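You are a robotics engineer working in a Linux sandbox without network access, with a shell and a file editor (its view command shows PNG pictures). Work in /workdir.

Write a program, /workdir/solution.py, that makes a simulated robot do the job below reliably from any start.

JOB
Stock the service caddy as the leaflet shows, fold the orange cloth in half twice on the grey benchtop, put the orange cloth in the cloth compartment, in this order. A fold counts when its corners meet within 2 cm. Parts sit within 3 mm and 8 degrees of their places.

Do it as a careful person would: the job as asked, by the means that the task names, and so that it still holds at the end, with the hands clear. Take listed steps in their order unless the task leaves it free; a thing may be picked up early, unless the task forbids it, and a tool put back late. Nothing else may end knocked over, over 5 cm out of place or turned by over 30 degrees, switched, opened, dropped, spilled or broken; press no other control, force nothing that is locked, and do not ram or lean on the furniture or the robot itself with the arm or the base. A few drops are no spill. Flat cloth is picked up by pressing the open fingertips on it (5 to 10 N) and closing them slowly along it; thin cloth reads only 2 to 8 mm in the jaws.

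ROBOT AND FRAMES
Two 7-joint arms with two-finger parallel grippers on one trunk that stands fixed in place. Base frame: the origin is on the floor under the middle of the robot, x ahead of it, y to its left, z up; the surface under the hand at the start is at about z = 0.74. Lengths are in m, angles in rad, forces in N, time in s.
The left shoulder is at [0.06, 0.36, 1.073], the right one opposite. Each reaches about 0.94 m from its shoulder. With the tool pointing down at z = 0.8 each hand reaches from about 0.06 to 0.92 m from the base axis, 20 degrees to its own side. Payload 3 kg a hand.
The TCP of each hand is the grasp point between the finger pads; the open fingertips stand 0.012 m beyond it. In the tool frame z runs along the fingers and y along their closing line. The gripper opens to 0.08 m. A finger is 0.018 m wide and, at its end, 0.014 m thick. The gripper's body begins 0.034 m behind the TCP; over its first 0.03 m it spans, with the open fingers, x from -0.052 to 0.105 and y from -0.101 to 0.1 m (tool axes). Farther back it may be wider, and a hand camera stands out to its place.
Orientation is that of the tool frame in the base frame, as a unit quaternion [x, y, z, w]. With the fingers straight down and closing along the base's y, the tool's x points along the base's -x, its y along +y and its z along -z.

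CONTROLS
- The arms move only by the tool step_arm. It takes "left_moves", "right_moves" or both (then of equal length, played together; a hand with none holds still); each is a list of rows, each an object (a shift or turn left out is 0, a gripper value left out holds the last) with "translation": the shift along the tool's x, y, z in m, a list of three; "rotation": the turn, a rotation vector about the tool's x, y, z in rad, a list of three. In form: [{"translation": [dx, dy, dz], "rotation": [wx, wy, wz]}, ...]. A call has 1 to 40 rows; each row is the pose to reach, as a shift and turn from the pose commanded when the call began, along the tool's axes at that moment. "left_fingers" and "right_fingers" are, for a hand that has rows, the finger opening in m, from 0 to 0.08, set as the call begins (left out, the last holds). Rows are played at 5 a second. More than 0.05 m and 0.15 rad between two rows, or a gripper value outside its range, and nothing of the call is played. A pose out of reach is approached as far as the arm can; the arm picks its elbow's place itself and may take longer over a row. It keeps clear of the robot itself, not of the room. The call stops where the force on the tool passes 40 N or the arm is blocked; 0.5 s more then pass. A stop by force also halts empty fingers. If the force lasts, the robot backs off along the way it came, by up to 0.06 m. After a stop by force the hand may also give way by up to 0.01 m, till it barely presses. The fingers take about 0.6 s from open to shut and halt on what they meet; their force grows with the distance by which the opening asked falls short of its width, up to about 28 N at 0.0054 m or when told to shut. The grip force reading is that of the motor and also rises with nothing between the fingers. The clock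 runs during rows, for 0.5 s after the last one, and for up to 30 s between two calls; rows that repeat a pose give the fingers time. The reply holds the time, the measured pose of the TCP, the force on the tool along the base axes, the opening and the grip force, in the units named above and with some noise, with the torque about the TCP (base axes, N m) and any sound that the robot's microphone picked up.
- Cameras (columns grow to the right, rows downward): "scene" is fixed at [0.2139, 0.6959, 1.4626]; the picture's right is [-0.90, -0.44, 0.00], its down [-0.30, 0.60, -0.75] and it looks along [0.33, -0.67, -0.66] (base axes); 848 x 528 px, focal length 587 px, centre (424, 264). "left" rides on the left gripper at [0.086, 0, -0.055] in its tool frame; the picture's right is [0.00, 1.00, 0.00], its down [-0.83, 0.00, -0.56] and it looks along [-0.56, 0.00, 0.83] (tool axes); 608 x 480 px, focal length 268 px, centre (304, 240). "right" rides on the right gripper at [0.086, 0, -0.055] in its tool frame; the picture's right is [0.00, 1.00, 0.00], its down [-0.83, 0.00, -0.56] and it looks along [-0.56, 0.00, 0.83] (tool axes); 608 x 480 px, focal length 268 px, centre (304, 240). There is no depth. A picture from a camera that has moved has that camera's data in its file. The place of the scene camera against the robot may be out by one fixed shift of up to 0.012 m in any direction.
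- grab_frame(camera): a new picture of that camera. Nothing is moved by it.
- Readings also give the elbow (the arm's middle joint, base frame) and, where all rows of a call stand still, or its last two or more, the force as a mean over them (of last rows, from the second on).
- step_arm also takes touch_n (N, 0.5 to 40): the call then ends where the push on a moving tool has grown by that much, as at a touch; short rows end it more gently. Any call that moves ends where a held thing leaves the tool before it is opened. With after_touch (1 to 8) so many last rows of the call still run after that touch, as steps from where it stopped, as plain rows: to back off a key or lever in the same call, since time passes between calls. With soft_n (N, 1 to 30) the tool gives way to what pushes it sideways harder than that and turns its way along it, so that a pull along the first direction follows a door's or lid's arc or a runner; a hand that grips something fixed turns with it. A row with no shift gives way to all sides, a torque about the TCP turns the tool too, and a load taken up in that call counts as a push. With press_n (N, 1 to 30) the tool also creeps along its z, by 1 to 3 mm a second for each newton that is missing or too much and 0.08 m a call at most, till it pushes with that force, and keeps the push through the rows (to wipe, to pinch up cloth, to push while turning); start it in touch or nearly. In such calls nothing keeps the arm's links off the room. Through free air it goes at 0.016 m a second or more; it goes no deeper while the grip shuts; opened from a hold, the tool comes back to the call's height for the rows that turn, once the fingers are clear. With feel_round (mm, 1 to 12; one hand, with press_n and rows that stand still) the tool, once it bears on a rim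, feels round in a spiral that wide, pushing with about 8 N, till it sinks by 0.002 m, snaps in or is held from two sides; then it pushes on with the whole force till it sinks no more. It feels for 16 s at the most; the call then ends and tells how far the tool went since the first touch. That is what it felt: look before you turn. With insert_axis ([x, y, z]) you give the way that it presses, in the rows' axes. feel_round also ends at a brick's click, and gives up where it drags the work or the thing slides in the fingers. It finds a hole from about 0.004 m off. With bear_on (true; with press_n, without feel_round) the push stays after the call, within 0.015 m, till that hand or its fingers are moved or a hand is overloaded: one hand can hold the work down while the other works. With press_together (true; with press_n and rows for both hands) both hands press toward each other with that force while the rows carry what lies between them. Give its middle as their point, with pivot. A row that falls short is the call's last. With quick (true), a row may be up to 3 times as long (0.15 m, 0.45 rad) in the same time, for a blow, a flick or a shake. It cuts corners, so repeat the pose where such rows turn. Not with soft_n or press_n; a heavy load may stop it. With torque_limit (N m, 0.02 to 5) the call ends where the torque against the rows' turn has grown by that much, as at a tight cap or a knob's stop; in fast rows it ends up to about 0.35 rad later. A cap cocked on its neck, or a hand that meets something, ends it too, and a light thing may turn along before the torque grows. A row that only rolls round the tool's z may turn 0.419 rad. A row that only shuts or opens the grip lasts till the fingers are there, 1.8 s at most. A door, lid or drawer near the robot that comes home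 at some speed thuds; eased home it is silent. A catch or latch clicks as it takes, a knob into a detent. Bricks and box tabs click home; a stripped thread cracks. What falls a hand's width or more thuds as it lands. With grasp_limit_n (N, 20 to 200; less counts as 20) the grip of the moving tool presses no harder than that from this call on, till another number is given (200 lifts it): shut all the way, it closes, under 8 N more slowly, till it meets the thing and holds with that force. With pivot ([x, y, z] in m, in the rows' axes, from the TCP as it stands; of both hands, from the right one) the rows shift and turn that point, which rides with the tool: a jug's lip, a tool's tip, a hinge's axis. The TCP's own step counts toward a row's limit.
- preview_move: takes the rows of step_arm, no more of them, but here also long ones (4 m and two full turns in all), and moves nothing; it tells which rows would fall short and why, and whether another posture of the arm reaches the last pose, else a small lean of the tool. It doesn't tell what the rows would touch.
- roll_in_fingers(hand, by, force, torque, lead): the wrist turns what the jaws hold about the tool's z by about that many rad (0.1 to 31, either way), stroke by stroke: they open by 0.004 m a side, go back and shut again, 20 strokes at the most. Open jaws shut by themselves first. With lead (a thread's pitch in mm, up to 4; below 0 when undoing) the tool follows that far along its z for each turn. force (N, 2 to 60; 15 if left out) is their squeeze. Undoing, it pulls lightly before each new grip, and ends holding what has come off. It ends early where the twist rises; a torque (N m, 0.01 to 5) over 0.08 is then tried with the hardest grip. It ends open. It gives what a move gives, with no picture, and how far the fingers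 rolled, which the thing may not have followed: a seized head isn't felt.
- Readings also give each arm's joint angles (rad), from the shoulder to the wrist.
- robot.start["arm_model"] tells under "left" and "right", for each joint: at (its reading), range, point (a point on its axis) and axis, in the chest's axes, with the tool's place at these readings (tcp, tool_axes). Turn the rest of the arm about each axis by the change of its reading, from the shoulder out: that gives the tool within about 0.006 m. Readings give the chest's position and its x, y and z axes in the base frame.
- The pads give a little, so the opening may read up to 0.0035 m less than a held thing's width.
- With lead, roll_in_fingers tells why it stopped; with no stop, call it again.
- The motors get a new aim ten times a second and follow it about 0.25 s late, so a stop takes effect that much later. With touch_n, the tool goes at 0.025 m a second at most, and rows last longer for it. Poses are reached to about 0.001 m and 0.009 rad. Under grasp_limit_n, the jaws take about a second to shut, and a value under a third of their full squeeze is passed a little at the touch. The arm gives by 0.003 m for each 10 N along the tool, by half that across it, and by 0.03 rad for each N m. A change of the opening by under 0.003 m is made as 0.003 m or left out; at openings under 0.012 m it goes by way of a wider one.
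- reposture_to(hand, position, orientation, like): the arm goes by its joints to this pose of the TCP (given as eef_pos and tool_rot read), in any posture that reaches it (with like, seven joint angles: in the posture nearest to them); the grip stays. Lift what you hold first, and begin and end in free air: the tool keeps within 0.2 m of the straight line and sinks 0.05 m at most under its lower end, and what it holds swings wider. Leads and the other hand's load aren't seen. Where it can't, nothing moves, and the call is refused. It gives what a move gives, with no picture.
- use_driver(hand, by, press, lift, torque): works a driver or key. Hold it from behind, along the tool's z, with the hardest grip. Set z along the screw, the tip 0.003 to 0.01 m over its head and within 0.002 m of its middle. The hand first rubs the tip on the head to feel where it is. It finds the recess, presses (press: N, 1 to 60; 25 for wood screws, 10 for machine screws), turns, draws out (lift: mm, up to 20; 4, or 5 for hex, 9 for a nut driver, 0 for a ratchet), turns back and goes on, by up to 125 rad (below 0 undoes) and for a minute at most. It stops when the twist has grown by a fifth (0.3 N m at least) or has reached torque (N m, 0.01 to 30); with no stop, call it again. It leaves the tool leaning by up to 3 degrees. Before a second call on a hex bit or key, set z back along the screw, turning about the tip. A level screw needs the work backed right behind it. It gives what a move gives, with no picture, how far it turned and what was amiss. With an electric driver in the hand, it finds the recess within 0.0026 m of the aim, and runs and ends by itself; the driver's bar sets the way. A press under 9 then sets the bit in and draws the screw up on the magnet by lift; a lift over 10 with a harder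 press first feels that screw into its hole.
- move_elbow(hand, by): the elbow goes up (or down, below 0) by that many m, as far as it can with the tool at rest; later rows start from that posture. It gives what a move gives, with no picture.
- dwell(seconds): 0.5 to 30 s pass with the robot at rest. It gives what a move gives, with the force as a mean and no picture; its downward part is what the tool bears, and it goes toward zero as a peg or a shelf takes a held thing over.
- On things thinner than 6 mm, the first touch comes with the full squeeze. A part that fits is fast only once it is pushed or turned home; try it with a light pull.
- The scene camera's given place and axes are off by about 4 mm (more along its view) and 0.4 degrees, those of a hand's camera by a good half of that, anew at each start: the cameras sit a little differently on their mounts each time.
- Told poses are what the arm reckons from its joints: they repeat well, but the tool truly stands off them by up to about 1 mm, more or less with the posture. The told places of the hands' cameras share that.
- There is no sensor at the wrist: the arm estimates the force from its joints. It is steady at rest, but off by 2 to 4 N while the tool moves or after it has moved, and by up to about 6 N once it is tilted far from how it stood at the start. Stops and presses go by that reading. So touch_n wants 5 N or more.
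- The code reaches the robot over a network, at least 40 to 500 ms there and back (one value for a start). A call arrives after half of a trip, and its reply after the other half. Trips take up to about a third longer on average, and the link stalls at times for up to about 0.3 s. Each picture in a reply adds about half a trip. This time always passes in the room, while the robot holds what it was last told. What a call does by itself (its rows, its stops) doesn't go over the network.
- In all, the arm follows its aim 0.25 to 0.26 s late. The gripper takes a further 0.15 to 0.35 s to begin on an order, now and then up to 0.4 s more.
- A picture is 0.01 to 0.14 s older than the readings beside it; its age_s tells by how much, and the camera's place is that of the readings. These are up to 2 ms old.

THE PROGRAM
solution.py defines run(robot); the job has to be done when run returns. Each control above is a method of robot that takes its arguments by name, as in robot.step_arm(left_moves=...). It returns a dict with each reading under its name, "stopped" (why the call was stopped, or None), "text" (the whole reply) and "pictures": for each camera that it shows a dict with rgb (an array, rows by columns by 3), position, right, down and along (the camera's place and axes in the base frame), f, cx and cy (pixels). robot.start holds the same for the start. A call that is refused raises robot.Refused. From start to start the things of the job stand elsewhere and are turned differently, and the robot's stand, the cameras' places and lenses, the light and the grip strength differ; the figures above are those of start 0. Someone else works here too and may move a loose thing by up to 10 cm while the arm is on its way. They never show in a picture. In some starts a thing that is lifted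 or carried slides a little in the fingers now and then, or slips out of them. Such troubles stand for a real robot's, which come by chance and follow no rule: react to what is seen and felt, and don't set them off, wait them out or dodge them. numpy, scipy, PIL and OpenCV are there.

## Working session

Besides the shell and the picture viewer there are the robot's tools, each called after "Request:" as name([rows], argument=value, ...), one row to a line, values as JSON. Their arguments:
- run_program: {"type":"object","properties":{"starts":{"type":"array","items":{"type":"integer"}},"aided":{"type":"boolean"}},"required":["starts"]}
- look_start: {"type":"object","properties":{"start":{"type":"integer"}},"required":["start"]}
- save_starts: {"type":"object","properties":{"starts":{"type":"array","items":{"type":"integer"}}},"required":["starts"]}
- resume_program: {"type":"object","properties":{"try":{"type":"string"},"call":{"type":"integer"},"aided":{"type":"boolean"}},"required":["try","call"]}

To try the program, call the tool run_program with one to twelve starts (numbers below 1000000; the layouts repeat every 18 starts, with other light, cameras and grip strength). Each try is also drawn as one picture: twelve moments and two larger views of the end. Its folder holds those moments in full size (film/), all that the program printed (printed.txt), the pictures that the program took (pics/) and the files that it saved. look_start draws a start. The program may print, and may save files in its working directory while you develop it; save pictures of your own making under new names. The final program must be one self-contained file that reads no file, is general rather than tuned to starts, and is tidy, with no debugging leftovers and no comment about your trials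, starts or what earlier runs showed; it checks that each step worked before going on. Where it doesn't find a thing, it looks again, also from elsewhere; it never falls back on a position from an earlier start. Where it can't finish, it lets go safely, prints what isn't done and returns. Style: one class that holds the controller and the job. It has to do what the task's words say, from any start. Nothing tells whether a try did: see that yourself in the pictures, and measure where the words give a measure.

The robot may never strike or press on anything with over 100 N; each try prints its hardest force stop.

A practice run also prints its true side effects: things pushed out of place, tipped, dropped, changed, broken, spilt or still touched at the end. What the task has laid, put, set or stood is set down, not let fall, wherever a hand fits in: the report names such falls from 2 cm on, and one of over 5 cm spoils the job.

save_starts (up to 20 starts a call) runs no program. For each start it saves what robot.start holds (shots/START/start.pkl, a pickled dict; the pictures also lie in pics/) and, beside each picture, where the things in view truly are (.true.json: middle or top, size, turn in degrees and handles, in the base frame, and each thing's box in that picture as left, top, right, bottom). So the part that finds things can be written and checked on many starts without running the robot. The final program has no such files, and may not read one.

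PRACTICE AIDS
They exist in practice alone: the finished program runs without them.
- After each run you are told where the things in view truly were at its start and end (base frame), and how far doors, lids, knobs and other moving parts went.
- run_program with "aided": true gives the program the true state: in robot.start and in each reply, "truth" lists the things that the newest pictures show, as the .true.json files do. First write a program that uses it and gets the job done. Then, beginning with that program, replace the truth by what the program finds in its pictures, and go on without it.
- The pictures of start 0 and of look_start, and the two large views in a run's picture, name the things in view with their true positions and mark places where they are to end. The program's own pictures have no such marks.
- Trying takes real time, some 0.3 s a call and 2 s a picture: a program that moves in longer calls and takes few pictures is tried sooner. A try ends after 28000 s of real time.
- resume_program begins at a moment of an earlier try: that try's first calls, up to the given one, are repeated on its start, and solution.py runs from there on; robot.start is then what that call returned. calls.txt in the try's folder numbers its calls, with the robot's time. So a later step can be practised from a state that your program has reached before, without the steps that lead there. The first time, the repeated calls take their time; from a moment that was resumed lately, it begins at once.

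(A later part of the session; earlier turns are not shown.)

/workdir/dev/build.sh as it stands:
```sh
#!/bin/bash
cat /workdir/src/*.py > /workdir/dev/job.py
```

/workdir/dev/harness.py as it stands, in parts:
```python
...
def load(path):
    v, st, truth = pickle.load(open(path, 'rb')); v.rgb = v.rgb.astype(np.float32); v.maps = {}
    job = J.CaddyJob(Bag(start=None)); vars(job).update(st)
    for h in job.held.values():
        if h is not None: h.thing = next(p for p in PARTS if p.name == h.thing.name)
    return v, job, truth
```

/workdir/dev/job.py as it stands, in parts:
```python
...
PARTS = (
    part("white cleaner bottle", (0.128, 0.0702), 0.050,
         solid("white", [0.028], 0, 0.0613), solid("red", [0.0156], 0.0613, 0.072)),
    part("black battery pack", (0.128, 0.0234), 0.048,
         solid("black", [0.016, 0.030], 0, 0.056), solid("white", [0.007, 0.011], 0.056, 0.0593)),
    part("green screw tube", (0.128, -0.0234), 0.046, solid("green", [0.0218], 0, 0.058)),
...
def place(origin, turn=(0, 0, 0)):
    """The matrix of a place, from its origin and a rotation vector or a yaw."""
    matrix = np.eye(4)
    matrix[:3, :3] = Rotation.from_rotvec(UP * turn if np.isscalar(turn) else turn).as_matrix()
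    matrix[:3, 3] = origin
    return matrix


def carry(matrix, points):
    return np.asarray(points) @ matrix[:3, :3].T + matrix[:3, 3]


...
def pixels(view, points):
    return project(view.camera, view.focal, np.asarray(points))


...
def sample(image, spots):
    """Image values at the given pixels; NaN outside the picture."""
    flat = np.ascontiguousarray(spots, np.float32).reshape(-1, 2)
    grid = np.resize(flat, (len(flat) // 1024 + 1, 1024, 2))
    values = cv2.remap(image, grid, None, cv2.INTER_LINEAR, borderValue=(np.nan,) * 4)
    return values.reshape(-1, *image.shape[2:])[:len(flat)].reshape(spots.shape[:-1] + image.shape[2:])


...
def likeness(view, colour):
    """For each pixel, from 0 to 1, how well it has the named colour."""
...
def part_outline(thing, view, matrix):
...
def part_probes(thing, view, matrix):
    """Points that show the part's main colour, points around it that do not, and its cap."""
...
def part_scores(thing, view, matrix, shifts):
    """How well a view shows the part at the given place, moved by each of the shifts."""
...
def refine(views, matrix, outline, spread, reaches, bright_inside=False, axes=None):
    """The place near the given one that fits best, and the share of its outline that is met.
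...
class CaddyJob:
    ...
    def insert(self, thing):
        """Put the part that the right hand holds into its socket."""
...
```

```bash
cd /workdir; cut -c1-260 runs/007_start0/log.txt | sed -n 1,200p
```

```text
   1    1.2   . 3r l[0.6185, 0.2061, 1.0999] w0.08 F[0.5, -0.1, -0.3] r[0.5722, -0.1841, 1.1003] w0.08 F[0.0, -1.6, -0.6]   
   2    3.2   . 6r l[0.4394, 0.18, 1.0996] w0.08 F[-0.2, -0.3, -0.8] r[0.4389, -0.3398, 1.0996] w0.08 F[-0.5, -3.8, -0.1]   
   3    3.2   look left
   4    3.2   look right
   5    6.7   . 4r l[0.5801, 0.1796, 1.1] w0.08 F[0.7, 0.0, -0.4] r[0.5807, -0.3397, 1.0995] w0.08 F[0.5, -1.3, -0.3]   
   6    6.7   look left
   7    6.7   look right
   7    6.7     refine ([[ 0.5544 -0.3516  0.74  ] yaw -0.1 tilt 0.0], 0.8682)
   7    6.7 find_caddy view -> ([[ 0.5544 -0.3516  0.74  ] yaw -0.1 tilt 0.0], 0.8682)  
   7    6.7     refine ([[ 0.7036 -0.0132  0.74  ] yaw -1.7 tilt 0.0], 0.5705)
   7    6.7 find_leaflet (view, view, view, view) -> ([[ 0.7036 -0.0132  0.74  ] yaw -1.7 tilt 0.0], 0.5705)  cpu 1.4
   7    6.7     refine ([[ 0.6394 -0.0807  0.74  ] yaw -0.2 tilt 0.0], 0.8159)
   7    6.7 find_bench (view, view, view, view) -> ([[ 0.6394 -0.0807  0.74  ] yaw -0.2 tilt 0.0], 0.8159)  
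   8   12.7   . 9r l[0.4002, 0.3195, 1.0007] w0.08 F[-1.1, 1.0, -0.6]   
   8   12.7 travel left [0.4, 0.3193, 1.0, 0.0, 0.0, 0.0] -> True  
   9   15.3   . 9r r[0.7074, -0.3512, 0.879] w0.08 F[0.8, -2.0, -0.2]   
   9   15.3 travel right [0.7076, -0.3518, 0.8794, 0.0, -0.35, 0.0] -> True  
  10   15.3   look right
  11   17.9   . 7r r[0.6305, -0.3523, 0.891] w0.08 F[-0.4, -2.6, 1.5]   
  11   17.9 travel right [0.6306, -0.3518, 0.8904, 0.0, 0.25, 0.0] -> True  
  12   17.9   look right
  13   22.1   . 15r r[0.6514, -0.3481, 0.8829] w0.08 F[0.0, -2.1, 0.2]   
  13   22.1 travel right [0.6514, -0.3483, 0.8832, 1.57, 0.1, 0.0] -> True  
  14   22.1   look right
  15   25.1   . 9r r[0.6169, -0.3132, 0.8724] w0.08 F[0.5, 0.6, 3.0]   
  15   25.1 travel right [0.6174, -0.3138, 0.8721, 2.3, -0.3, 0.0] -> True  
  16   25.1   look right
  16   25.1 calibrate right (view, view, view, view) True -> True [-0.5788 -1.1141  5.4047] [-0.9649 -1.7526 -0.4884] caddy [[ 0.555  -0.3541  0.7405] yaw 0.1 tilt 0.0] 
  17   30.5   . 20r r[0.4004, -0.4814, 1.0003] w0.08 F[0.1, -2.6, 0.7]   
  17   30.5 travel right [0.4, -0.4807, 1.0005, 0.0, 0.0, 0.0] -> True  
  18   34.9   . 17r l[0.5927, -0.2357, 0.9459] w0.08 F[0.1, 1.8, -0.8]   
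  18   34.9 travel left [0.5927, -0.2365, 0.9451, -1.1, 0.5, 0.0] -> True  
  19   34.9   look left
  20   36.9   . 4r l[0.614, -0.2785, 0.9071] w0.08 F[0.2, 1.6, -0.9]   
  20   36.9 travel left [0.6137, -0.2777, 0.9068, -1.1, 0.5, 0.0] -> True  
  21   36.9   look left
  21   36.9 calibrate left (view, view) False -> True [ 1.2128  2.6187 -4.1819] [ 0.0493  2.6493 -1.289 ] caddy [[ 0.555  -0.3541  0.7405] yaw 0.1 tilt 0.0] 
  21   36.9 survey -> None  cpu 2.5
  21   36.9 >> scan
  22   41.0   . 13r l[0.4496, -0.0791, 1.0238] w0.08 F[0.1, -0.9, -1.7] {'left_fingers': 0.08}  
  22   41.0 travel left [0.4488, -0.08, 1.0241, 0.0, -0.2, 0.0] 0.0800 -> True  
  23   41.0   look left
  24   44.1   . 9r l[0.4991, 0.1896, 1.0243] w0.08 F[-1.4, -0.6, -0.8] {'left_fingers': 0.08}  
  24   44.1 travel left [0.4997, 0.1899, 1.0241, 0.0, -0.2, 0.0] 0.0800 -> True  
  25   44.1   look left
  26   46.7   . 7r l[0.67, 0.2793, 1.0236] w0.08 F[-1.0, -0.1, 0.4] {'left_fingers': 0.08}  
  26   46.7 travel left [0.67, 0.2793, 1.0241, 0.0, -0.2, 0.0] 0.0800 -> True  
  27   46.7   look left
  27   46.7 search white (view, view, view) arr(38239, 3) ([[0. 0. 0.] yaw 0.0 tilt 0.0]) -> ([[0.7397 0.2775 0.7405] yaw 0.0 tilt 0.0], 0.9336)  
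  27   46.7     refine ([[0.7402 0.2788 0.7405] yaw 0.0 tilt 0.0], 0.8397)
  27   46.7 search black (view, view, view) arr(38239, 3) ([[0. 0. 0.] yaw 0.0 tilt 0.0], [[0. 0. 0.] yaw 30.0 tilt 0.0], [[0. 0. 0.] yaw 60.0 tilt 0.0], [[0. 0. 0.] yaw 90.0 tilt 0.0], [[0. 0. 0.] yaw 120.0 tilt 0.0], [[0. 0. 0.] yaw 150.0 tilt 0.0]) -> ([[0.
  27   46.7     refine ([[0.4829 0.2246 0.7405] yaw 3.3 tilt 0.0], 0.8163)
  27   46.7 search green (view, view, view) arr(38239, 3) ([[0. 0. 0.] yaw 0.0 tilt 0.0]) -> ([[0.5806 0.272  0.7405] yaw 0.0 tilt 0.0], 0.9229)  
  27   46.7     refine ([[0.5807 0.2725 0.7405] yaw 0.0 tilt 0.0], 0.9250)
  27   46.7 search brown (view, view, view) arr(38239, 3) ([[0. 0. 0.] yaw 0.0 tilt 0.0]) -> ([[0.4305 0.2216 0.7405] yaw 0.0 tilt 0.0], 0.6957)  
  27   46.7     refine ([[0.4302 0.2219 0.7405] yaw 0.0 tilt 0.0], 0.8000)
  27   46.7 search yellow (view, view, view) arr(38239, 3) ([[0. 0. 0.] yaw 0.0 tilt 0.0]) -> ([[0.6464 0.2028 0.7405] yaw 0.0 tilt 0.0], 0.8730)  
  27   46.7     refine ([[0.6475 0.2019 0.7405] yaw 0.0 tilt 0.0], 0.7364)
  27   46.7 search purple (view, view, view) arr(38239, 3) ([[0. 0. 0.] yaw 0.0 tilt 0.0], [[0. 0. 0.] yaw 30.0 tilt 0.0], [[0. 0. 0.] yaw 60.0 tilt 0.0], [[0. 0. 0.] yaw 90.0 tilt 0.0], [[0. 0. 0.] yaw 120.0 tilt 0.0], [[0. 0. 0.] yaw 150.0 tilt 0.0]) -> ([[0
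  27   46.7     refine ([[0.4522 0.0198 0.7405] yaw 70.9 tilt 0.0], 0.8375)
  27   46.7 search blue (view, view, view) arr(38239, 3) ([[0. 0. 0.] yaw 0.0 tilt 0.0], [[0. 0. 0.] yaw 30.0 tilt 0.0], [[0. 0. 0.] yaw 60.0 tilt 0.0], [[0. 0. 0.] yaw 90.0 tilt 0.0], [[0. 0. 0.] yaw 120.0 tilt 0.0], [[0. 0. 0.] yaw 150.0 tilt 0.0]) -> ([[0.5
  27   46.7     refine ([[0.5294 0.0661 0.7405] yaw 39.7 tilt 0.0], 0.8414)
  27   46.7 search red (view, view, view) arr(38239, 3) ([[0. 0. 0.] yaw 0.0 tilt 0.0], [[0. 0. 0.] yaw 30.0 tilt 0.0], [[0. 0. 0.] yaw 60.0 tilt 0.0], [[0. 0. 0.] yaw 90.0 tilt 0.0], [[0. 0. 0.] yaw 120.0 tilt 0.0], [[0. 0. 0.] yaw 150.0 tilt 0.0]) -> ([[0.64
  27   46.7     refine ([[0.643  0.0912 0.7405] yaw 40.8 tilt 0.0], 0.8533)
  27   46.7 scan -> None {'white': [1.2, -2.2], 'black': [1.9, -1.4], 'green': [1.7, -1.5], 'brown': [2.2, -2.1], 'yellow': [1.5, -1.1], 'purple': [2.2, -1.2], 'blue': [1.4, -1.9], 'red': [1.0, -0.8]} cpu 1.6
  27   46.7 >> stock white
  27   46.7 >> pick white
  27   46.7 choose_grasp white -> {hand=left pose=[0.7402, 0.2788, 0.7905, -0.3331, 0.0, 0.0] opening=0.0440 width=0.0280 cost=0.0654 final=False}  
  28   52.1   . 7r l[0.7404, 0.2779, 0.8399] w0.044 F[-1.1, -1.1, -0.7] {'left_fingers': 0.044}  
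  28   52.1 travel left [0.7402, 0.2788, 0.8395, -0.3331, 0.0, 0.0] 0.0440 -> True  
  29   52.1   look left
  29   52.1 search white (view) arr(961, 3) ([[0. 0. 0.] yaw 0.0 tilt 0.0]) -> ([[0.7382 0.2788 0.7405] yaw 0.0 tilt 0.0], 0.9091)  
  29   52.1     refine ([[0.7399 0.2794 0.7405] yaw 0.0 tilt 0.0], 0.9237)
  29   52.1 measure white view [0.7402, 0.2788, 0.7405] -> [[0.7399 0.2794 0.7405] yaw 0.0 tilt 0.0] ERR [ 0.9 -1.6]  
  30   54.0   . 3r l[0.7394, 0.2797, 0.8294] w0.044 F[-1.8, -0.3, -1.2]   
  31   56.4   . 8r l[0.7399, 0.28, 0.7904] w0.044 F[-0.7, -0.8, 0.0] {'touch_n': 10}  
  32   58.6   . 5r l[0.7399, 0.2796, 0.7905] w0.0273 F[-0.7, -0.7, 0.0] {'left_fingers': 0.0}  
  32   58.6 pick white -> {hand=left pose=[0.7399, 0.2794, 0.7905, -0.3331, 0.0, 0.0] opening=0.0440 width=0.0280 cost=0.0654 final=False}  
  32   58.6 >> set_aside left
  32   58.6 free_spot left -> ([0.419, -0.0577, 0.7405], -0.5165)  
  33   62.9   . 17r l[0.4193, -0.0583, 0.8193] w0.0273 F[-1.2, 0.3, 0.5]   
  33   62.9 travel left [0.419, -0.0577, 0.8205, -0.5165, -0.0036, 0.0] -> True  
  34   62.9   look left
  34   62.9     refine ([[ 0.4196 -0.0584  0.7689] yaw -10.3 tilt 0.6], 0.7912)
  34   62.9     refine ([[ 0.4202 -0.0588  0.7677] yaw -10.3 tilt 0.2], 0.9670)
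  34   62.9 measure_held left view -> True inhand [-0.001  -0.      0.0516] lean -0.002 ERR [ 1.2 -1.9 -1.3] ttilt 0 
  35   64.5   . 2r l[0.4179, -0.0561, 0.8002] w0.0273 F[-0.8, 0.4, 0.1]   
  36   66.1   . 4r l[0.4185, -0.0572, 0.7908] w0.0273 F[-1.1, -0.3, 0.4] {'touch_n': 6}  
  37   68.4   . 5r l[0.4186, -0.0572, 0.791] w0.0443 F[-1.2, -0.3, 1.0] {'left_fingers': 0.044}  
  38   70.1   . 4r l[0.4181, -0.0575, 0.8394] w0.0443 F[-1.5, -0.6, -1.2]   
  38   70.1 let_go left 0.0440 -> None  
  38   70.1 set_aside left -> None  
  38   70.1 >> pick white
  38   70.1 choose_grasp white -> {hand=right pose=[0.4193, -0.0579, 0.7892, 0.4195, 0.0, 0.0] opening=0.0440 width=0.0280 cost=0.0000 final=True}  
  39   73.5   . 13r l[0.4017, 0.3186, 1.0013] w0.0443 F[-0.6, -0.2, -1.4]   
  39   73.5 travel left [0.4, 0.3193, 1.0005, 0.0, 0.0, 0.0] -> True  
  40   77.7   . 14r r[0.4176, -0.0576, 0.8388] w0.044 F[-1.6, -1.6, 1.6] {'right_fingers': 0.044}  
  40   77.7 travel right [0.4193, -0.0579, 0.8382, 0.4195, 0.0, 0.0] 0.0440 -> True  
  41   77.7   look right
  41   77.7 search white (view) arr(961, 3) ([[0. 0. 0.] yaw 0.0 tilt 0.0]) -> ([[ 0.4174 -0.0577  0.7405] yaw 0.0 tilt 0.0], 0.9091)  
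  41   77.7     refine ([[ 0.4188 -0.0572  0.7405] yaw 0.0 tilt 0.0], 0.9618)
  41   77.7 measure white view [0.4194, -0.0577, 0.7405] -> [[ 0.4188 -0.0572  0.7405] yaw 0.0 tilt 0.0] ERR [-0.2 -1.2]  
  42   79.5   . 3r r[0.4195, -0.0573, 0.8289] w0.044 F[-1.3, -2.1, 1.6]   
  43   81.8   . 8r r[0.4188, -0.0581, 0.7906] w0.044 F[1.0, -2.9, 1.6] {'touch_n': 10}  
  44   84.0   . 5r r[0.4189, -0.0582, 0.7908] w0.0269 F[1.1, -4.0, 1.7] {'right_fingers': 0.0}  
  44   84.0 pick white -> {hand=right pose=[0.4188, -0.0572, 0.7905, 0.4195, 0.0, 0.0] opening=0.0440 width=0.0280 cost=0.0000 final=True}  
  44   84.0 >> insert white
  44   84.0 socket_yaw white -> 1.5708  
  45   87.6   . 14r r[0.6826, -0.284, 0.8403] w0.0269 F[-0.3, -0.8, 2.0]   
  45   87.6 travel right [0.6828, -0.2838, 0.8413, 1.5708, 0.0031, 0.0] -> True  
  46   87.6   look right
  46   87.6     refine ([[ 0.6827 -0.2841  0.7899] yaw 65.5 tilt 0.5], 0.9740)
  46   87.6     refine ([[ 0.6827 -0.284   0.7897] yaw 65.5 tilt 0.8], 0.9870)
  46   87.6 measure_held right view -> True inhand [ 0.0001 -0.0002  0.0504] lean -0.005 ERR [-0.1 -0.9  0.9] ttilt 0 
  46   87.6     refine ([[ 0.5555 -0.3539  0.7403] yaw 0.2 tilt 0.0], 1.0000)
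  46   87.6 find_sockets view (arr(192, 3)) -> ([[ 0.5555 -0.3539  0.7403] yaw 0.2 tilt 0.0], 1.0000)  
  47   89.5   . 3r r[0.6828, -0.2833, 0.8152] w0.0269 F[0.6, -1.5, 0.7]   
  48   91.5   . 6r r[0.6832, -0.2837, 0.7948] w0.0269 F[0.1, -1.7, 3.4] {'touch_n': 9}  
  49   93.6   . 5r r[0.6834, -0.2834, 0.7939] w0.036 F[-0.1, -2.6, 1.7] {'right_fingers': 0.0359}  
  50   95.2   . 4r r[0.6831, -0.2844, 0.8432] w0.036 F[-0.6, -1.3, 1.1]   
  50   95.2 let_go right 0.0359 -> None  
  50   95.2 insert white -> None  
  51   95.2   look right
  51   95.2     refine ([[ 0.6834 -0.2838  0.7447] yaw 0.1 tilt 0.0], 0.8769)
  51   95.2 seated white -> True TRUE off [ 0.2  1.6 -0.5] yaw -32.0 tilt 0 
  51   95.2 stock white -> None  cpu 1.2
  51   95.2 >> stock black
  51   95.2 >> pick black
  51   95.2 choose_grasp black -> {hand=right pose=[0.4829, 0.2246, 0.7885, 1.6287, 0.0, 0.0] opening=0.0320 width=0.0160 cost=0.9130 final=True}  
  52  100.5   . 18r r[0.4824, 0.2249, 0.8274] w0.032 F[1.0, -0.9, 1.3] {'right_fingers': 0.032}  
  52  100.5 travel right [0.4829, 0.2246, 0.8268, 1.6287, 0.0, 0.0] 0.0320 -> True  
  53  100.5   look right
  53  100.5 search black (view) arr(961, 3) ([[0. 0. 0.] yaw 0.0 tilt 0.0], [[0. 0. 0.] yaw 15.0 tilt 0.0], [[0. 0. 0.] yaw 30.0 tilt 0.0], [[0. 0. 0.] yaw 45.0 tilt 0.0], [[0. 0. 0.] yaw 60.0 tilt 0.0], [[0. 0. 0.] yaw 75.0 tilt 0.0], [[0. 0. 0.] yaw 90.0 til
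  53  100.5     refine ([[0.48   0.2476 0.7405] yaw 17.8 tilt 0.0], 0.3223)
  53  100.5 measure black view [0.4829, 0.2246, 0.7405] -> None  
  53  100.5 search black (view) arr(12321, 3) ([[0. 0. 0.] yaw 0.0 tilt 0.0], [[0. 0. 0.] yaw 15.0 tilt 0.0], [[0. 0. 0.] yaw 30.0 tilt 0.0], [[0. 0. 0.] yaw 45.0 tilt 0.0], [[0. 0. 0.] yaw 60.0 tilt 0.0], [[0. 0. 0.] yaw 75.0 tilt 0.0], [[0. 0. 0.] yaw 90.0 t
  53  100.5     refine ([[0.48   0.2476 0.7405] yaw 17.8 tilt 0.0], 0.3223)
  53  100.5 measure black view [0.4829, 0.2246, 0.7405] 0.1100 -> None  
  53  100.5 pick black -> None  
  53  100.5 >> scan
  54  106.2   . 21r r[0.3991, -0.4813, 0.9991] w0.032 F[-0.3, -2.1, 0.1]   
  54  106.2 travel right [0.4, -0.4807, 1.0005, 0.0, 0.0, 0.0] -> True  
  55  110.0   . 13r l[0.4497, -0.0793, 1.0242] w0.08 F[-0.5, -0.3, 0.3] {'left_fingers': 0.08}  
  55  110.0 travel left [0.4488, -0.08, 1.0241, 0.0, -0.2, 0.0] 0.0800 -> True  
  56  110.0   look left
  57  113.1   . 9r l[0.4985, 0.1903, 1.0244] w0.08 F[-1.4, -1.0, -0.7] {'left_fingers': 0.08}  
  57  113.1 travel left [0.4997, 0.1899, 1.0241, 0.0, -0.2, 0.0] 0.0800 -> True  
  58  113.1   look left
  59  115.7   . 7r l[0.6695, 0.279, 1.0232] w0.08 F[-0.5, -0.5, -1.6] {'left_fingers': 0.08}  
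  59  115.7 travel left [0.67, 0.2793, 1.0241, 0.0, -0.2, 0.0] 0.0800 -> True  
  60  115.7   look left
  60  115.7 search black (view, view, view) arr(38239, 3) ([[0. 0. 0.] yaw 0.0 tilt 0.0], [[0. 0. 0.] yaw 30.0 tilt 0.0], [[0. 0. 0.] yaw 60.0 tilt 0.0], [[0. 0. 0.] yaw 90.0 tilt 0.0], [[0. 0. 0.] yaw 120.0 tilt 0.0], [[0. 0. 0.] yaw 150.0 tilt 0.0]) -> ([[0.
  60  115.7     refine ([[0.4826 0.2247 0.7405] yaw 3.8 tilt 0.0], 0.8227)
  60  115.7 search green (view, view, view) arr(38239, 3) ([[0. 0. 0.] yaw 0.0 tilt 0.0]) -> ([[0.5806 0.272  0.7405] yaw 0.0 tilt 0.0], 0.9224)  
  60  115.7     refine ([[0.5807 0.2728 0.7405] yaw 0.0 tilt 0.0], 0.9000)
  60  115.7 search brown (view, view, view) arr(38239, 3) ([[0. 0. 0.] yaw 0.0 tilt 0.0]) -> ([[0.4305 0.2246 0.7405] yaw 0.0 tilt 0.0], 0.6860)  
  60  115.7     refine ([[0.43   0.2222 0.7405] yaw 0.0 tilt 0.0], 0.7600)
  60  115.7 search yellow (view, view, view) arr(38239, 3) ([[0. 0. 0.] yaw 0.0 tilt 0.0]) -> ([[0.6464 0.2028 0.7405] yaw 0.0 tilt 0.0], 0.8700)  
  60  115.7     refine ([[0.6475 0.2018 0.7405] yaw 0.0 tilt 0.0], 0.7209)
  60  115.7 search purple (view, view, view) arr(38239, 3) ([[0. 0. 0.] yaw 0.0 tilt 0.0], [[0. 0. 0.] yaw 30.0 tilt 0.0], [[0. 0. 0.] yaw 60.0 tilt 0.0], [[0. 0. 0.] yaw 90.0 tilt 0.0], [[0. 0. 0.] yaw 120.0 tilt 0.0], [[0. 0. 0.] yaw 150.0 tilt 0.0]) -> ([[0
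  60  115.7     refine ([[0.452  0.0196 0.7405] yaw 71.2 tilt 0.0], 0.9062)
  60  115.7 search blue (view, view, view) arr(38239, 3) ([[0. 0. 0.] yaw 0.0 tilt 0.0], [[0. 0. 0.] yaw 30.0 tilt 0.0], [[0. 0. 0.] yaw 60.0 tilt 0.0], [[0. 0. 0.] yaw 90.0 tilt 0.0], [[0. 0. 0.] yaw 120.0 tilt 0.0], [[0. 0. 0.] yaw 150.0 tilt 0.0]) -> ([[0.5
  60  115.7     refine ([[0.5293 0.0661 0.7405] yaw 40.9 tilt 0.0], 0.8159)
  60  115.7 search red (view, view, view) arr(38239, 3) ([[0. 0. 0.] yaw 0.0 tilt 0.0], [[0. 0. 0.] yaw 30.0 tilt 0.0], [[0. 0. 0.] yaw 60.0 tilt 0.0], [[0. 0. 0.] yaw 90.0 tilt 0.0], [[0. 0. 0.] yaw 120.0 tilt 0.0], [[0. 0. 0.] yaw 150.0 tilt 0.0]) -> ([[0.64
  60  115.7     refine ([[0.6429 0.0913 0.7405] yaw 38.5 tilt 0.0], 0.7059)
  60  115.7 scan -> None {'white': [-0.2, -1.6], 'black': [1.6, -1.3], 'green': [1.7, -1.2], 'brown': [2.0, -1.8], 'yellow': [1.5, -1.2], 'purple': [2.0, -1.4], 'blue': [1.3, -1.9], 'red': [0.9, -0.7]} cpu 1.5
  60  115.7 >> pick black
  60  115.7 choose_grasp black -> {hand=right pose=[0.4826, 0.2247, 0.7885, 1.6369, 0.0, 0.0] opening=0.0320 width=0.0160 cost=0.9197 final=True}  
  61  120.2   . 9r l[0.4003, 0.32, 1.0002] w0.08 F[-0.7, -0.2, -1.1]   
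  61  120.2 travel left [0.4, 0.3193, 1.0005, 0.0, 0.0, 0.0] -> True  
  62  125.9   . 21r r[0.4836, 0.2246, 0.8284] w0.032 F[-0.4, -2.1, 0.4] {'right_fingers': 0.032}  
  62  125.9 travel right [0.4826, 0.2247, 0.8268, 1.6369, 0.0, 0.0] 0.0320 -> True  
  63  125.9   look right
  63  125.9 search black (view) arr(961, 3) ([[0. 0. 0.] yaw 0.0 tilt 0.0], [[0. 0. 0.] yaw 15.0 tilt 0.0], [[0. 0. 0.] yaw 30.0 tilt 0.0], [[0. 0. 0.] yaw 45.0 tilt 0.0], [[0. 0. 0.] yaw 60.0 tilt 0.0], [[0. 0. 0.] yaw 75.0 tilt 0.0], [[0. 0. 0.] yaw 90.0 til
  63  125.9     refine ([[0.4795 0.2484 0.7405] yaw 16.9 tilt 0.0], 0.3058)
  63  125.9 measure black view [0.4826, 0.2247, 0.7405] -> None  
  63  125.9 search black (view) arr(12321, 3) ([[0. 0. 0.] yaw 0.0 tilt 0.0], [[0. 0. 0.] yaw 15.0 tilt 0.0], [[0. 0. 0.] yaw 30.0 tilt 0.0], [[0. 0. 0.] yaw 45.0 tilt 0.0], [[0. 0. 0.] yaw 60.0 tilt 0.0], [[0. 0. 0.] yaw 75.0 tilt 0.0], [[0. 0. 0.] yaw 90.0 t
  63  125.9     refine ([[0.4795 0.2484 0.7405] yaw 16.9 tilt 0.0], 0.3058)
  63  125.9 measure black view [0.4826, 0.2247, 0.7405] 0.1100 -> None  
  63  125.9 pick black -> None  
  63  125.9 >> scan
  64  132.2   . 21r r[0.4021, -0.4805, 0.9986] w0.032 F[-0.3, -1.0, 1.0]   
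  64  132.2 travel right [0.4, -0.4807, 1.0005, 0.0, 0.0, 0.0] -> True  
  65  135.6   . 13r l[0.4487, -0.0804, 1.0244] w0.08 F[-1.5, 0.4, -0.4] {'left_fingers': 0.08}  
  65  135.6 travel left [0.4488, -0.08, 1.0241, 0.0, -0.2, 0.0] 0.0800 -> True  
  66  135.6   look left
  67  138.6   . 9r l[0.5001, 0.1903, 1.0247] w0.08 F[-0.1, -1.0, -0.6] {'left_fingers': 0.08}  
  67  138.6 travel left [0.4997, 0.1899, 1.0241, 0.0, -0.2, 0.0] 0.0800 -> True  
  68  138.6   look left
  69  141.2   . 7r l[0.6706, 0.2787, 1.0246] w0.08 F[-1.1, -0.5, -0.1] {'left_fingers': 0.08}  
  69  141.2 travel left [0.67, 0.2793, 1.0241, 0.0, -0.2, 0.0] 0.0800 -> True  
  70  141.2   look left
  70  141.2 search black (view, view, view) arr(38239, 3) ([[0. 0. 0.] yaw 0.0 tilt 0.0], [[0. 0. 0.] yaw 30.0 tilt 0.0], [[0. 0. 0.] yaw 60.0 tilt 0.0], [[0. 0. 0.] yaw 90.0 tilt 0.0], [[0. 0. 0.] yaw 120.0 tilt 0.0], [[0. 0. 0.] yaw 150.0 tilt 0.0]) -> ([[0.
  70  141.2     refine ([[0.4825 0.2247 0.7405] yaw 3.8 tilt 0.0], 0.8286)
  70  141.2 search green (view, view, view) arr(38239, 3) ([[0. 0. 0.] yaw 0.0 tilt 0.0]) -> ([[0.5806 0.272  0.7405] yaw 0.0 tilt 0.0], 0.9181)  
  70  141.2     refine ([[0.5806 0.2728 0.7405] yaw 0.0 tilt 0.0], 0.8875)
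  70  141.2 search brown (view, view, view) arr(38239, 3) ([[0. 0. 0.] yaw 0.0 tilt 0.0]) -> ([[0.4305 0.2246 0.7405] yaw 0.0 tilt 0.0], 0.6823)  
  70  141.2     refine ([[0.4299 0.2223 0.7405] yaw 0.0 tilt 0.0], 0.8240)
  70  141.2 search yellow (view, view, view) arr(38239, 3) ([[0. 0. 0.] yaw 0.0 tilt 0.0]) -> ([[0.6464 0.2028 0.7405] yaw 0.0 tilt 0.0], 0.8664)  
  70  141.2     refine ([[0.6476 0.202  0.7405] yaw 0.0 tilt 0.0], 0.7209)
```

```bash
cd /workdir; cat > dev/show.py <<'E'
"""show.py out.png cols scale files.pkl... : montage of saved views (rotated 180), optional colour map via env MAP"""
import sys, os; sys.path.insert(0,'/workdir/dev')
from harness import *
out, cols, scale = sys.argv[1], int(sys.argv[2]), float(sys.argv[3])
ims=[]
for p in sys.argv[4:]:
    v,job,truth=load(p)
    ls=[np.clip(np.nan_to_num(v.rgb,nan=0.1)*140,0,255).astype(np.uint8)[:430,:,::-1]]
    for c in os.environ.get('MAP','').split():
        ls.append(cv2.cvtColor((np.nan_to_num(likeness(v,c),nan=.3)*255).astype(np.uint8)[:430],cv2.COLOR_GRAY2BGR))
    for im in ls:
        im=cv2.resize(im[::-1,::-1],None,fx=scale,fy=scale,interpolation=cv2.INTER_AREA if scale<1 else cv2.INTER_CUBIC)
        cv2.putText(im,p.replace('runs/','').replace('/views',''),(3,12),0,.4,(0,255,255),1); ims.append(im)
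while len(ims)%cols: ims.append(ims[0]*0)
cv2.imwrite(out,np.vstack([np.hstack(ims[i:i+cols]) for i in range(0,len(ims),cols)]))
E
grep -v "search\|refine\|  look\|travel" runs/007_start12/log.txt | cut -c1-200 | sed -n 22,60p; ls runs/007_start12/views | head -30 | tr '\n' ' '; MAP=black python dev/show.py /tmp/a.png 2 1 runs/007_start0/views/0053.pkl
```

```text
  27   42.7 scan -> None {'white': [-2.0, -0.8], 'black': [-1.9, 2.6], 'green': [-1.3, -0.0], 'brown': [-0.3, 1.1], 'yellow': [7.1, -0.8], 'purple': [-3.4, -3.9], 'blue': [-0.3, 1.9], 'red': [-3.5, -0
  27   42.7 >> stock white
  27   42.7 >> pick white
  27   42.7 choose_grasp white -> {hand=right pose=[0.378, 0.0582, 0.7909, 0.5525, 0.0, 0.0] opening=0.0440 width=0.0280 cost=0.0000 final=True}  
  28   46.9   . 7r l[0.4003, 0.1771, 0.9998] w0.08 F[3.3, -1.2, 1.5]   
  29   51.9   . 20r r[0.3768, 0.0333, 0.8504] w0.044 F[-1.0, -1.0, -0.5] {'right_fingers': 0.044}  
  30   52.9   . 2r r[0.3773, 0.0331, 0.8504] w0.044 F[-0.7, -1.1, -0.5]   
  30   52.9 pick white -> None  
  30   52.9 >> scan
  31   57.4   . 19r r[0.4007, -0.6236, 1.002] w0.044 F[0.0, 0.9, 1.3]   
  32   60.7   . 13r l[0.3468, -0.2233, 1.0231] w0.08 F[1.3, -1.1, 1.6] {'left_fingers': 0.08}  
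  34   63.4   . 9r l[0.3994, 0.0466, 1.0239] w0.08 F[3.4, 0.0, 0.6] {'left_fingers': 0.08}  
  36   65.8   . 7r l[0.5681, 0.1375, 1.0248] w0.08 F[2.0, -0.9, 1.9] {'left_fingers': 0.08}  
  37   65.8 scan -> None {'white': [-1.9, -0.6], 'black': [-1.7, 4.0], 'green': [-1.5, 0.2], 'brown': [-0.4, 0.7], 'yellow': [7.3, -1.0], 'purple': [-3.5, -4.0], 'blue': [-0.2, 2.3], 'red': [-3.4, -0.
  37   65.8 >> pick white
  37   65.8 choose_grasp white -> {hand=right pose=[0.3781, 0.0584, 0.7909, 0.5524, 0.0, 0.0] opening=0.0440 width=0.0280 cost=0.0000 final=True}  
  38   69.8   . 7r l[0.3998, 0.1756, 1.0] w0.08 F[2.3, -1.5, 2.0]   
  39   74.3   . 20r r[0.3789, 0.0293, 0.8458] w0.044 F[-0.1, -1.1, 0.3] {'right_fingers': 0.044}  
  40   75.2   . 2r r[0.3795, 0.0298, 0.8458] w0.044 F[-1.2, 0.6, -0.1]   
  40   75.2 pick white -> None  
  40   75.2 >> scan
  41   79.7   . 19r r[0.4003, -0.6248, 0.9985] w0.044 F[0.3, -0.2, 0.0]   
  42   83.1   . 13r l[0.3479, -0.2235, 1.0236] w0.08 F[1.2, 0.7, 1.4] {'left_fingers': 0.08}  
  44   85.9   . 9r l[0.3982, 0.0469, 1.0242] w0.08 F[0.4, 0.0, 1.5] {'left_fingers': 0.08}  
  46   88.3   . 7r l[0.5692, 0.1365, 1.0243] w0.08 F[1.1, -1.8, -1.6] {'left_fingers': 0.08}  
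  47   88.3 scan -> None {'white': [-2.0, -0.9], 'black': [-1.9, 2.8], 'green': [-1.1, -0.0], 'brown': [-0.3, 1.5], 'yellow': [7.2, -0.5], 'purple': [-3.4, -3.7], 'blue': [-0.0, 1.6], 'red': [-3.6, -0
  47   88.3 >> pick white
  47   88.3 choose_grasp white -> {hand=right pose=[0.378, 0.0581, 0.7909, 0.5523, 0.0, 0.0] opening=0.0440 width=0.0280 cost=0.0000 final=True}  
  48   92.2   . 7r l[0.4001, 0.1765, 1.0007] w0.08 F[0.9, -1.7, -1.5]   
  49   96.7   . 20r r[0.3762, 0.0312, 0.8473] w0.044 F[0.0, 1.0, -0.1] {'right_fingers': 0.044}  
  50   97.6   . 2r r[0.3772, 0.0316, 0.8471] w0.044 F[-0.4, 0.3, 0.4]   
  50   97.6 pick white -> None  
  50   97.6 >> scan
  51  102.3   . 19r r[0.3998, -0.6233, 1.001] w0.044 F[-1.1, -0.4, -0.1]   
  52  105.6   . 13r l[0.346, -0.2229, 1.0236] w0.08 F[2.3, 0.6, -0.2] {'left_fingers': 0.08}  
  54  108.3   . 9r l[0.3974, 0.0469, 1.0241] w0.08 F[0.5, -0.9, 1.5] {'left_fingers': 0.08}  
  56  110.7   . 7r l[0.5673, 0.1374, 1.0253] w0.08 F[2.8, -0.1, 0.0] {'left_fingers': 0.08}  
  57  110.7 scan -> None {'white': [-1.9, -0.8], 'black': [-1.7, 2.5], 'green': [-1.5, 0.0], 'brown': [-0.5, 1.1], 'yellow': [7.8, -1.0], 'purple': [-0.0, 0.7], 'blue': [0.1, 1.9], 'red': [-3.5, -0.6]
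  57  110.7 >> pick white
0003.pkl 0004.pkl 0006.pkl 0007.pkl 0010.pkl 0012.pkl 0014.pkl 0016.pkl 0019.pkl 0021.pkl 0023.pkl 0025.pkl 0027.pkl 0033.pkl 0035.pkl 0037.pkl 0043.pkl 0045.pkl 0047.pkl 0053.pkl 0055.pkl 0057.pkl 0063.pkl 0065.pkl 0067.pkl 0073.pkl 0075.pkl 0077.pkl 0083.pkl 0085.pkl 
```

View /tmp/a.png

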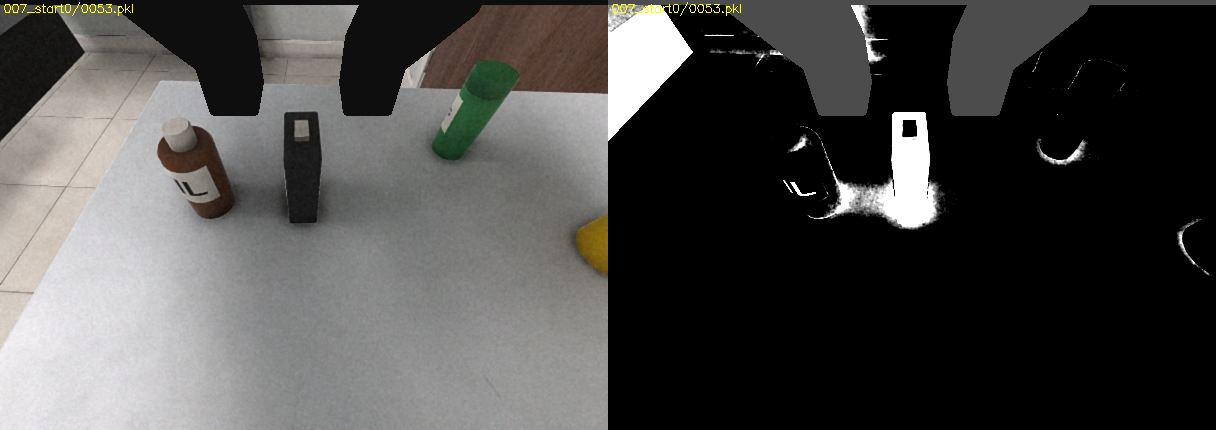

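```bash
cd /workdir; cat > dev/t4.py <<'E'
import sys,glob; sys.path.insert(0,'/workdir/dev')
from harness import *
th=PARTS[1]
for p in sorted(glob.glob('runs/00[67]*/views/00[0-5]*.pkl')):
    v,job,truth=load(p)
    T=truth.get(th.name)
    if not T: continue
    M=place(np.r_[T['centre'][:2],.74],np.radians(T['yaw']-90))
    sc=part_scores(th,v,M,np.zeros((1,3)))
    if not np.isfinite(sc[0]): continue
    M,sh=refine([v],M,lambda v,m:part_outline(th,v,m),(.003,.003,0,0,0,.01),(4,2,1.5))
    i,o,c=part_probes(th,v,M)
    vi=sample(v.rgb,pixels(v,carry(M,i))).max(1); vo=sample(v.rgb,pixels(v,carry(M,o))).max(1)
    print(p[5:],v.hand,f'd {np.linalg.norm(v.camera[:3,3]-M[:3,3]):.2f} share {sh:.2f}',np.nanpercentile(vi,[10,50,75]).round(2),np.nanpercentile(vo,[5,20,50]).round(2))
E
python dev/t4.py 2>&1 | head -60
```

```text
006_start0/views/0002.pkl left d 0.41 share 1.00 [0.31 0.35 0.43] [0.46 0.68 0.76]
006_start0/views/0005.pkl left d 0.42 share 0.89 [0.27 0.39 0.6 ] [0.62 0.66 0.72]
006_start0/views/0022.pkl left d 0.48 share 0.92 [0.17 0.24 0.53] [0.5  0.54 0.81]
006_start0/views/0024.pkl left d 0.37 share 0.97 [0.28 0.4  0.66] [0.65 0.75 0.84]
006_start0/views/0026.pkl left d 0.38 share 0.89 [0.25 0.54 0.62] [0.24 0.67 0.96]
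006_start12/views/0002.pkl left d 0.44 share 0.94 [0.34 0.49 0.62] [0.49 0.62 0.84]
006_start12/views/0003.pkl right d 0.57 share 0.90 [0.19 0.29 0.55] [0.54 0.68 0.87]
006_start12/views/0019.pkl left d 0.49 share 0.61 [0.19 0.32 0.71] [0.53 0.55 0.72]
006_start12/views/0021.pkl left d 0.39 share 0.73 [0.28 0.45 0.59] [0.55 0.62 0.7 ]
006_start12/views/0023.pkl left d 0.36 share 0.79 [0.37 0.48 0.74] [0.5  0.71 0.92]
006_start17/views/0002.pkl left d 0.42 share 0.85 [0.28 0.4  0.65] [0.49 0.58 0.74]
006_start17/views/0003.pkl right d 0.60 share 0.86 [0.17 0.25 0.34] [0.4  0.41 0.68]
006_start17/views/0010.pkl right d 0.59 share 0.87 [0.2  0.26 0.63] [0.48 0.64 0.97]
006_start17/views/0019.pkl left d 0.41 share 0.85 [0.17 0.24 0.42] [0.5  0.57 0.67]
006_start17/views/0021.pkl left d 0.38 share 0.94 [0.32 0.44 0.85] [0.55 0.65 0.83]
006_start17/views/0023.pkl left d 0.41 share 0.92 [0.19 0.23 0.47] [0.54 0.63 0.93]
007_start0/views/0003.pkl left d 0.45 share 0.94 [0.28 0.42 0.64] [0.62 0.74 0.78]
007_start0/views/0006.pkl left d 0.43 share 0.92 [0.32 0.37 0.42] [0.36 0.68 0.78]
007_start0/views/0023.pkl left d 0.48 share 0.96 [0.16 0.25 0.49] [0.49 0.54 0.79]
007_start0/views/0025.pkl left d 0.36 share 0.92 [0.28 0.44 0.65] [0.64 0.68 0.83]
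007_start0/views/0027.pkl left d 0.38 share 0.80 [0.22 0.54 0.73] [0.24 0.36 0.99]
007_start0/views/0041.pkl right d 0.38 share 1.00 [0.21 0.26 0.41] [0.65 0.69 0.92]
007_start0/views/0053.pkl right d 0.16 share 0.99 [0.18 0.2  0.22] [0.37 0.48 0.67]
007_start0/views/0056.pkl left d 0.48 share 0.93 [0.15 0.24 0.51] [0.48 0.54 0.8 ]
007_start0/views/0058.pkl left d 0.36 share 0.87 [0.27 0.45 0.67] [0.64 0.72 0.84]
007_start12/views/0003.pkl left d 0.50 share 0.83 [0.34 0.45 0.64] [0.58 0.63 0.79]
007_start12/views/0004.pkl right d 0.62 share 0.89 [0.23 0.31 0.38] [0.64 0.71 0.86]
007_start12/views/0006.pkl left d 0.46 share 0.95 [0.36 0.47 0.7 ] [0.45 0.61 0.8 ]
007_start12/views/0007.pkl right d 0.58 share 0.91 [0.21 0.31 0.64] [0.55 0.69 0.9 ]
007_start12/views/0023.pkl left d 0.53 share 0.87 [0.21 0.26 0.28] [0.69 0.74 0.93]
007_start12/views/0025.pkl left d 0.43 share 0.71 [0.2  0.4  0.57] [0.49 0.57 0.67]
007_start12/views/0027.pkl left d 0.37 share 0.79 [0.39 0.5  0.68] [0.54 0.64 0.81]
007_start12/views/0033.pkl left d 0.53 share 0.90 [0.21 0.25 0.29] [0.67 0.71 0.91]
007_start12/views/0035.pkl left d 0.43 share 0.70 [0.2  0.4  0.58] [0.48 0.56 0.67]
007_start12/views/0037.pkl left d 0.37 share 0.85 [0.38 0.5  0.68] [0.55 0.63 0.83]
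007_start12/views/0043.pkl left d 0.53 share 0.91 [0.2  0.24 0.29] [0.66 0.69 0.88]
007_start12/views/0045.pkl left d 0.43 share 0.69 [0.21 0.4  0.59] [0.47 0.56 0.67]
007_start12/views/0047.pkl left d 0.37 share 0.82 [0.39 0.5  0.69] [0.57 0.64 0.83]
007_start12/views/0053.pkl left d 0.53 share 0.84 [0.2  0.25 0.31] [0.66 0.69 0.9 ]
007_start12/views/0055.pkl left d 0.43 share 0.73 [0.21 0.4  0.58] [0.49 0.58 0.69]
007_start12/views/0057.pkl left d 0.37 share 0.80 [0.39 0.5  0.68] [0.54 0.64 0.81]
```

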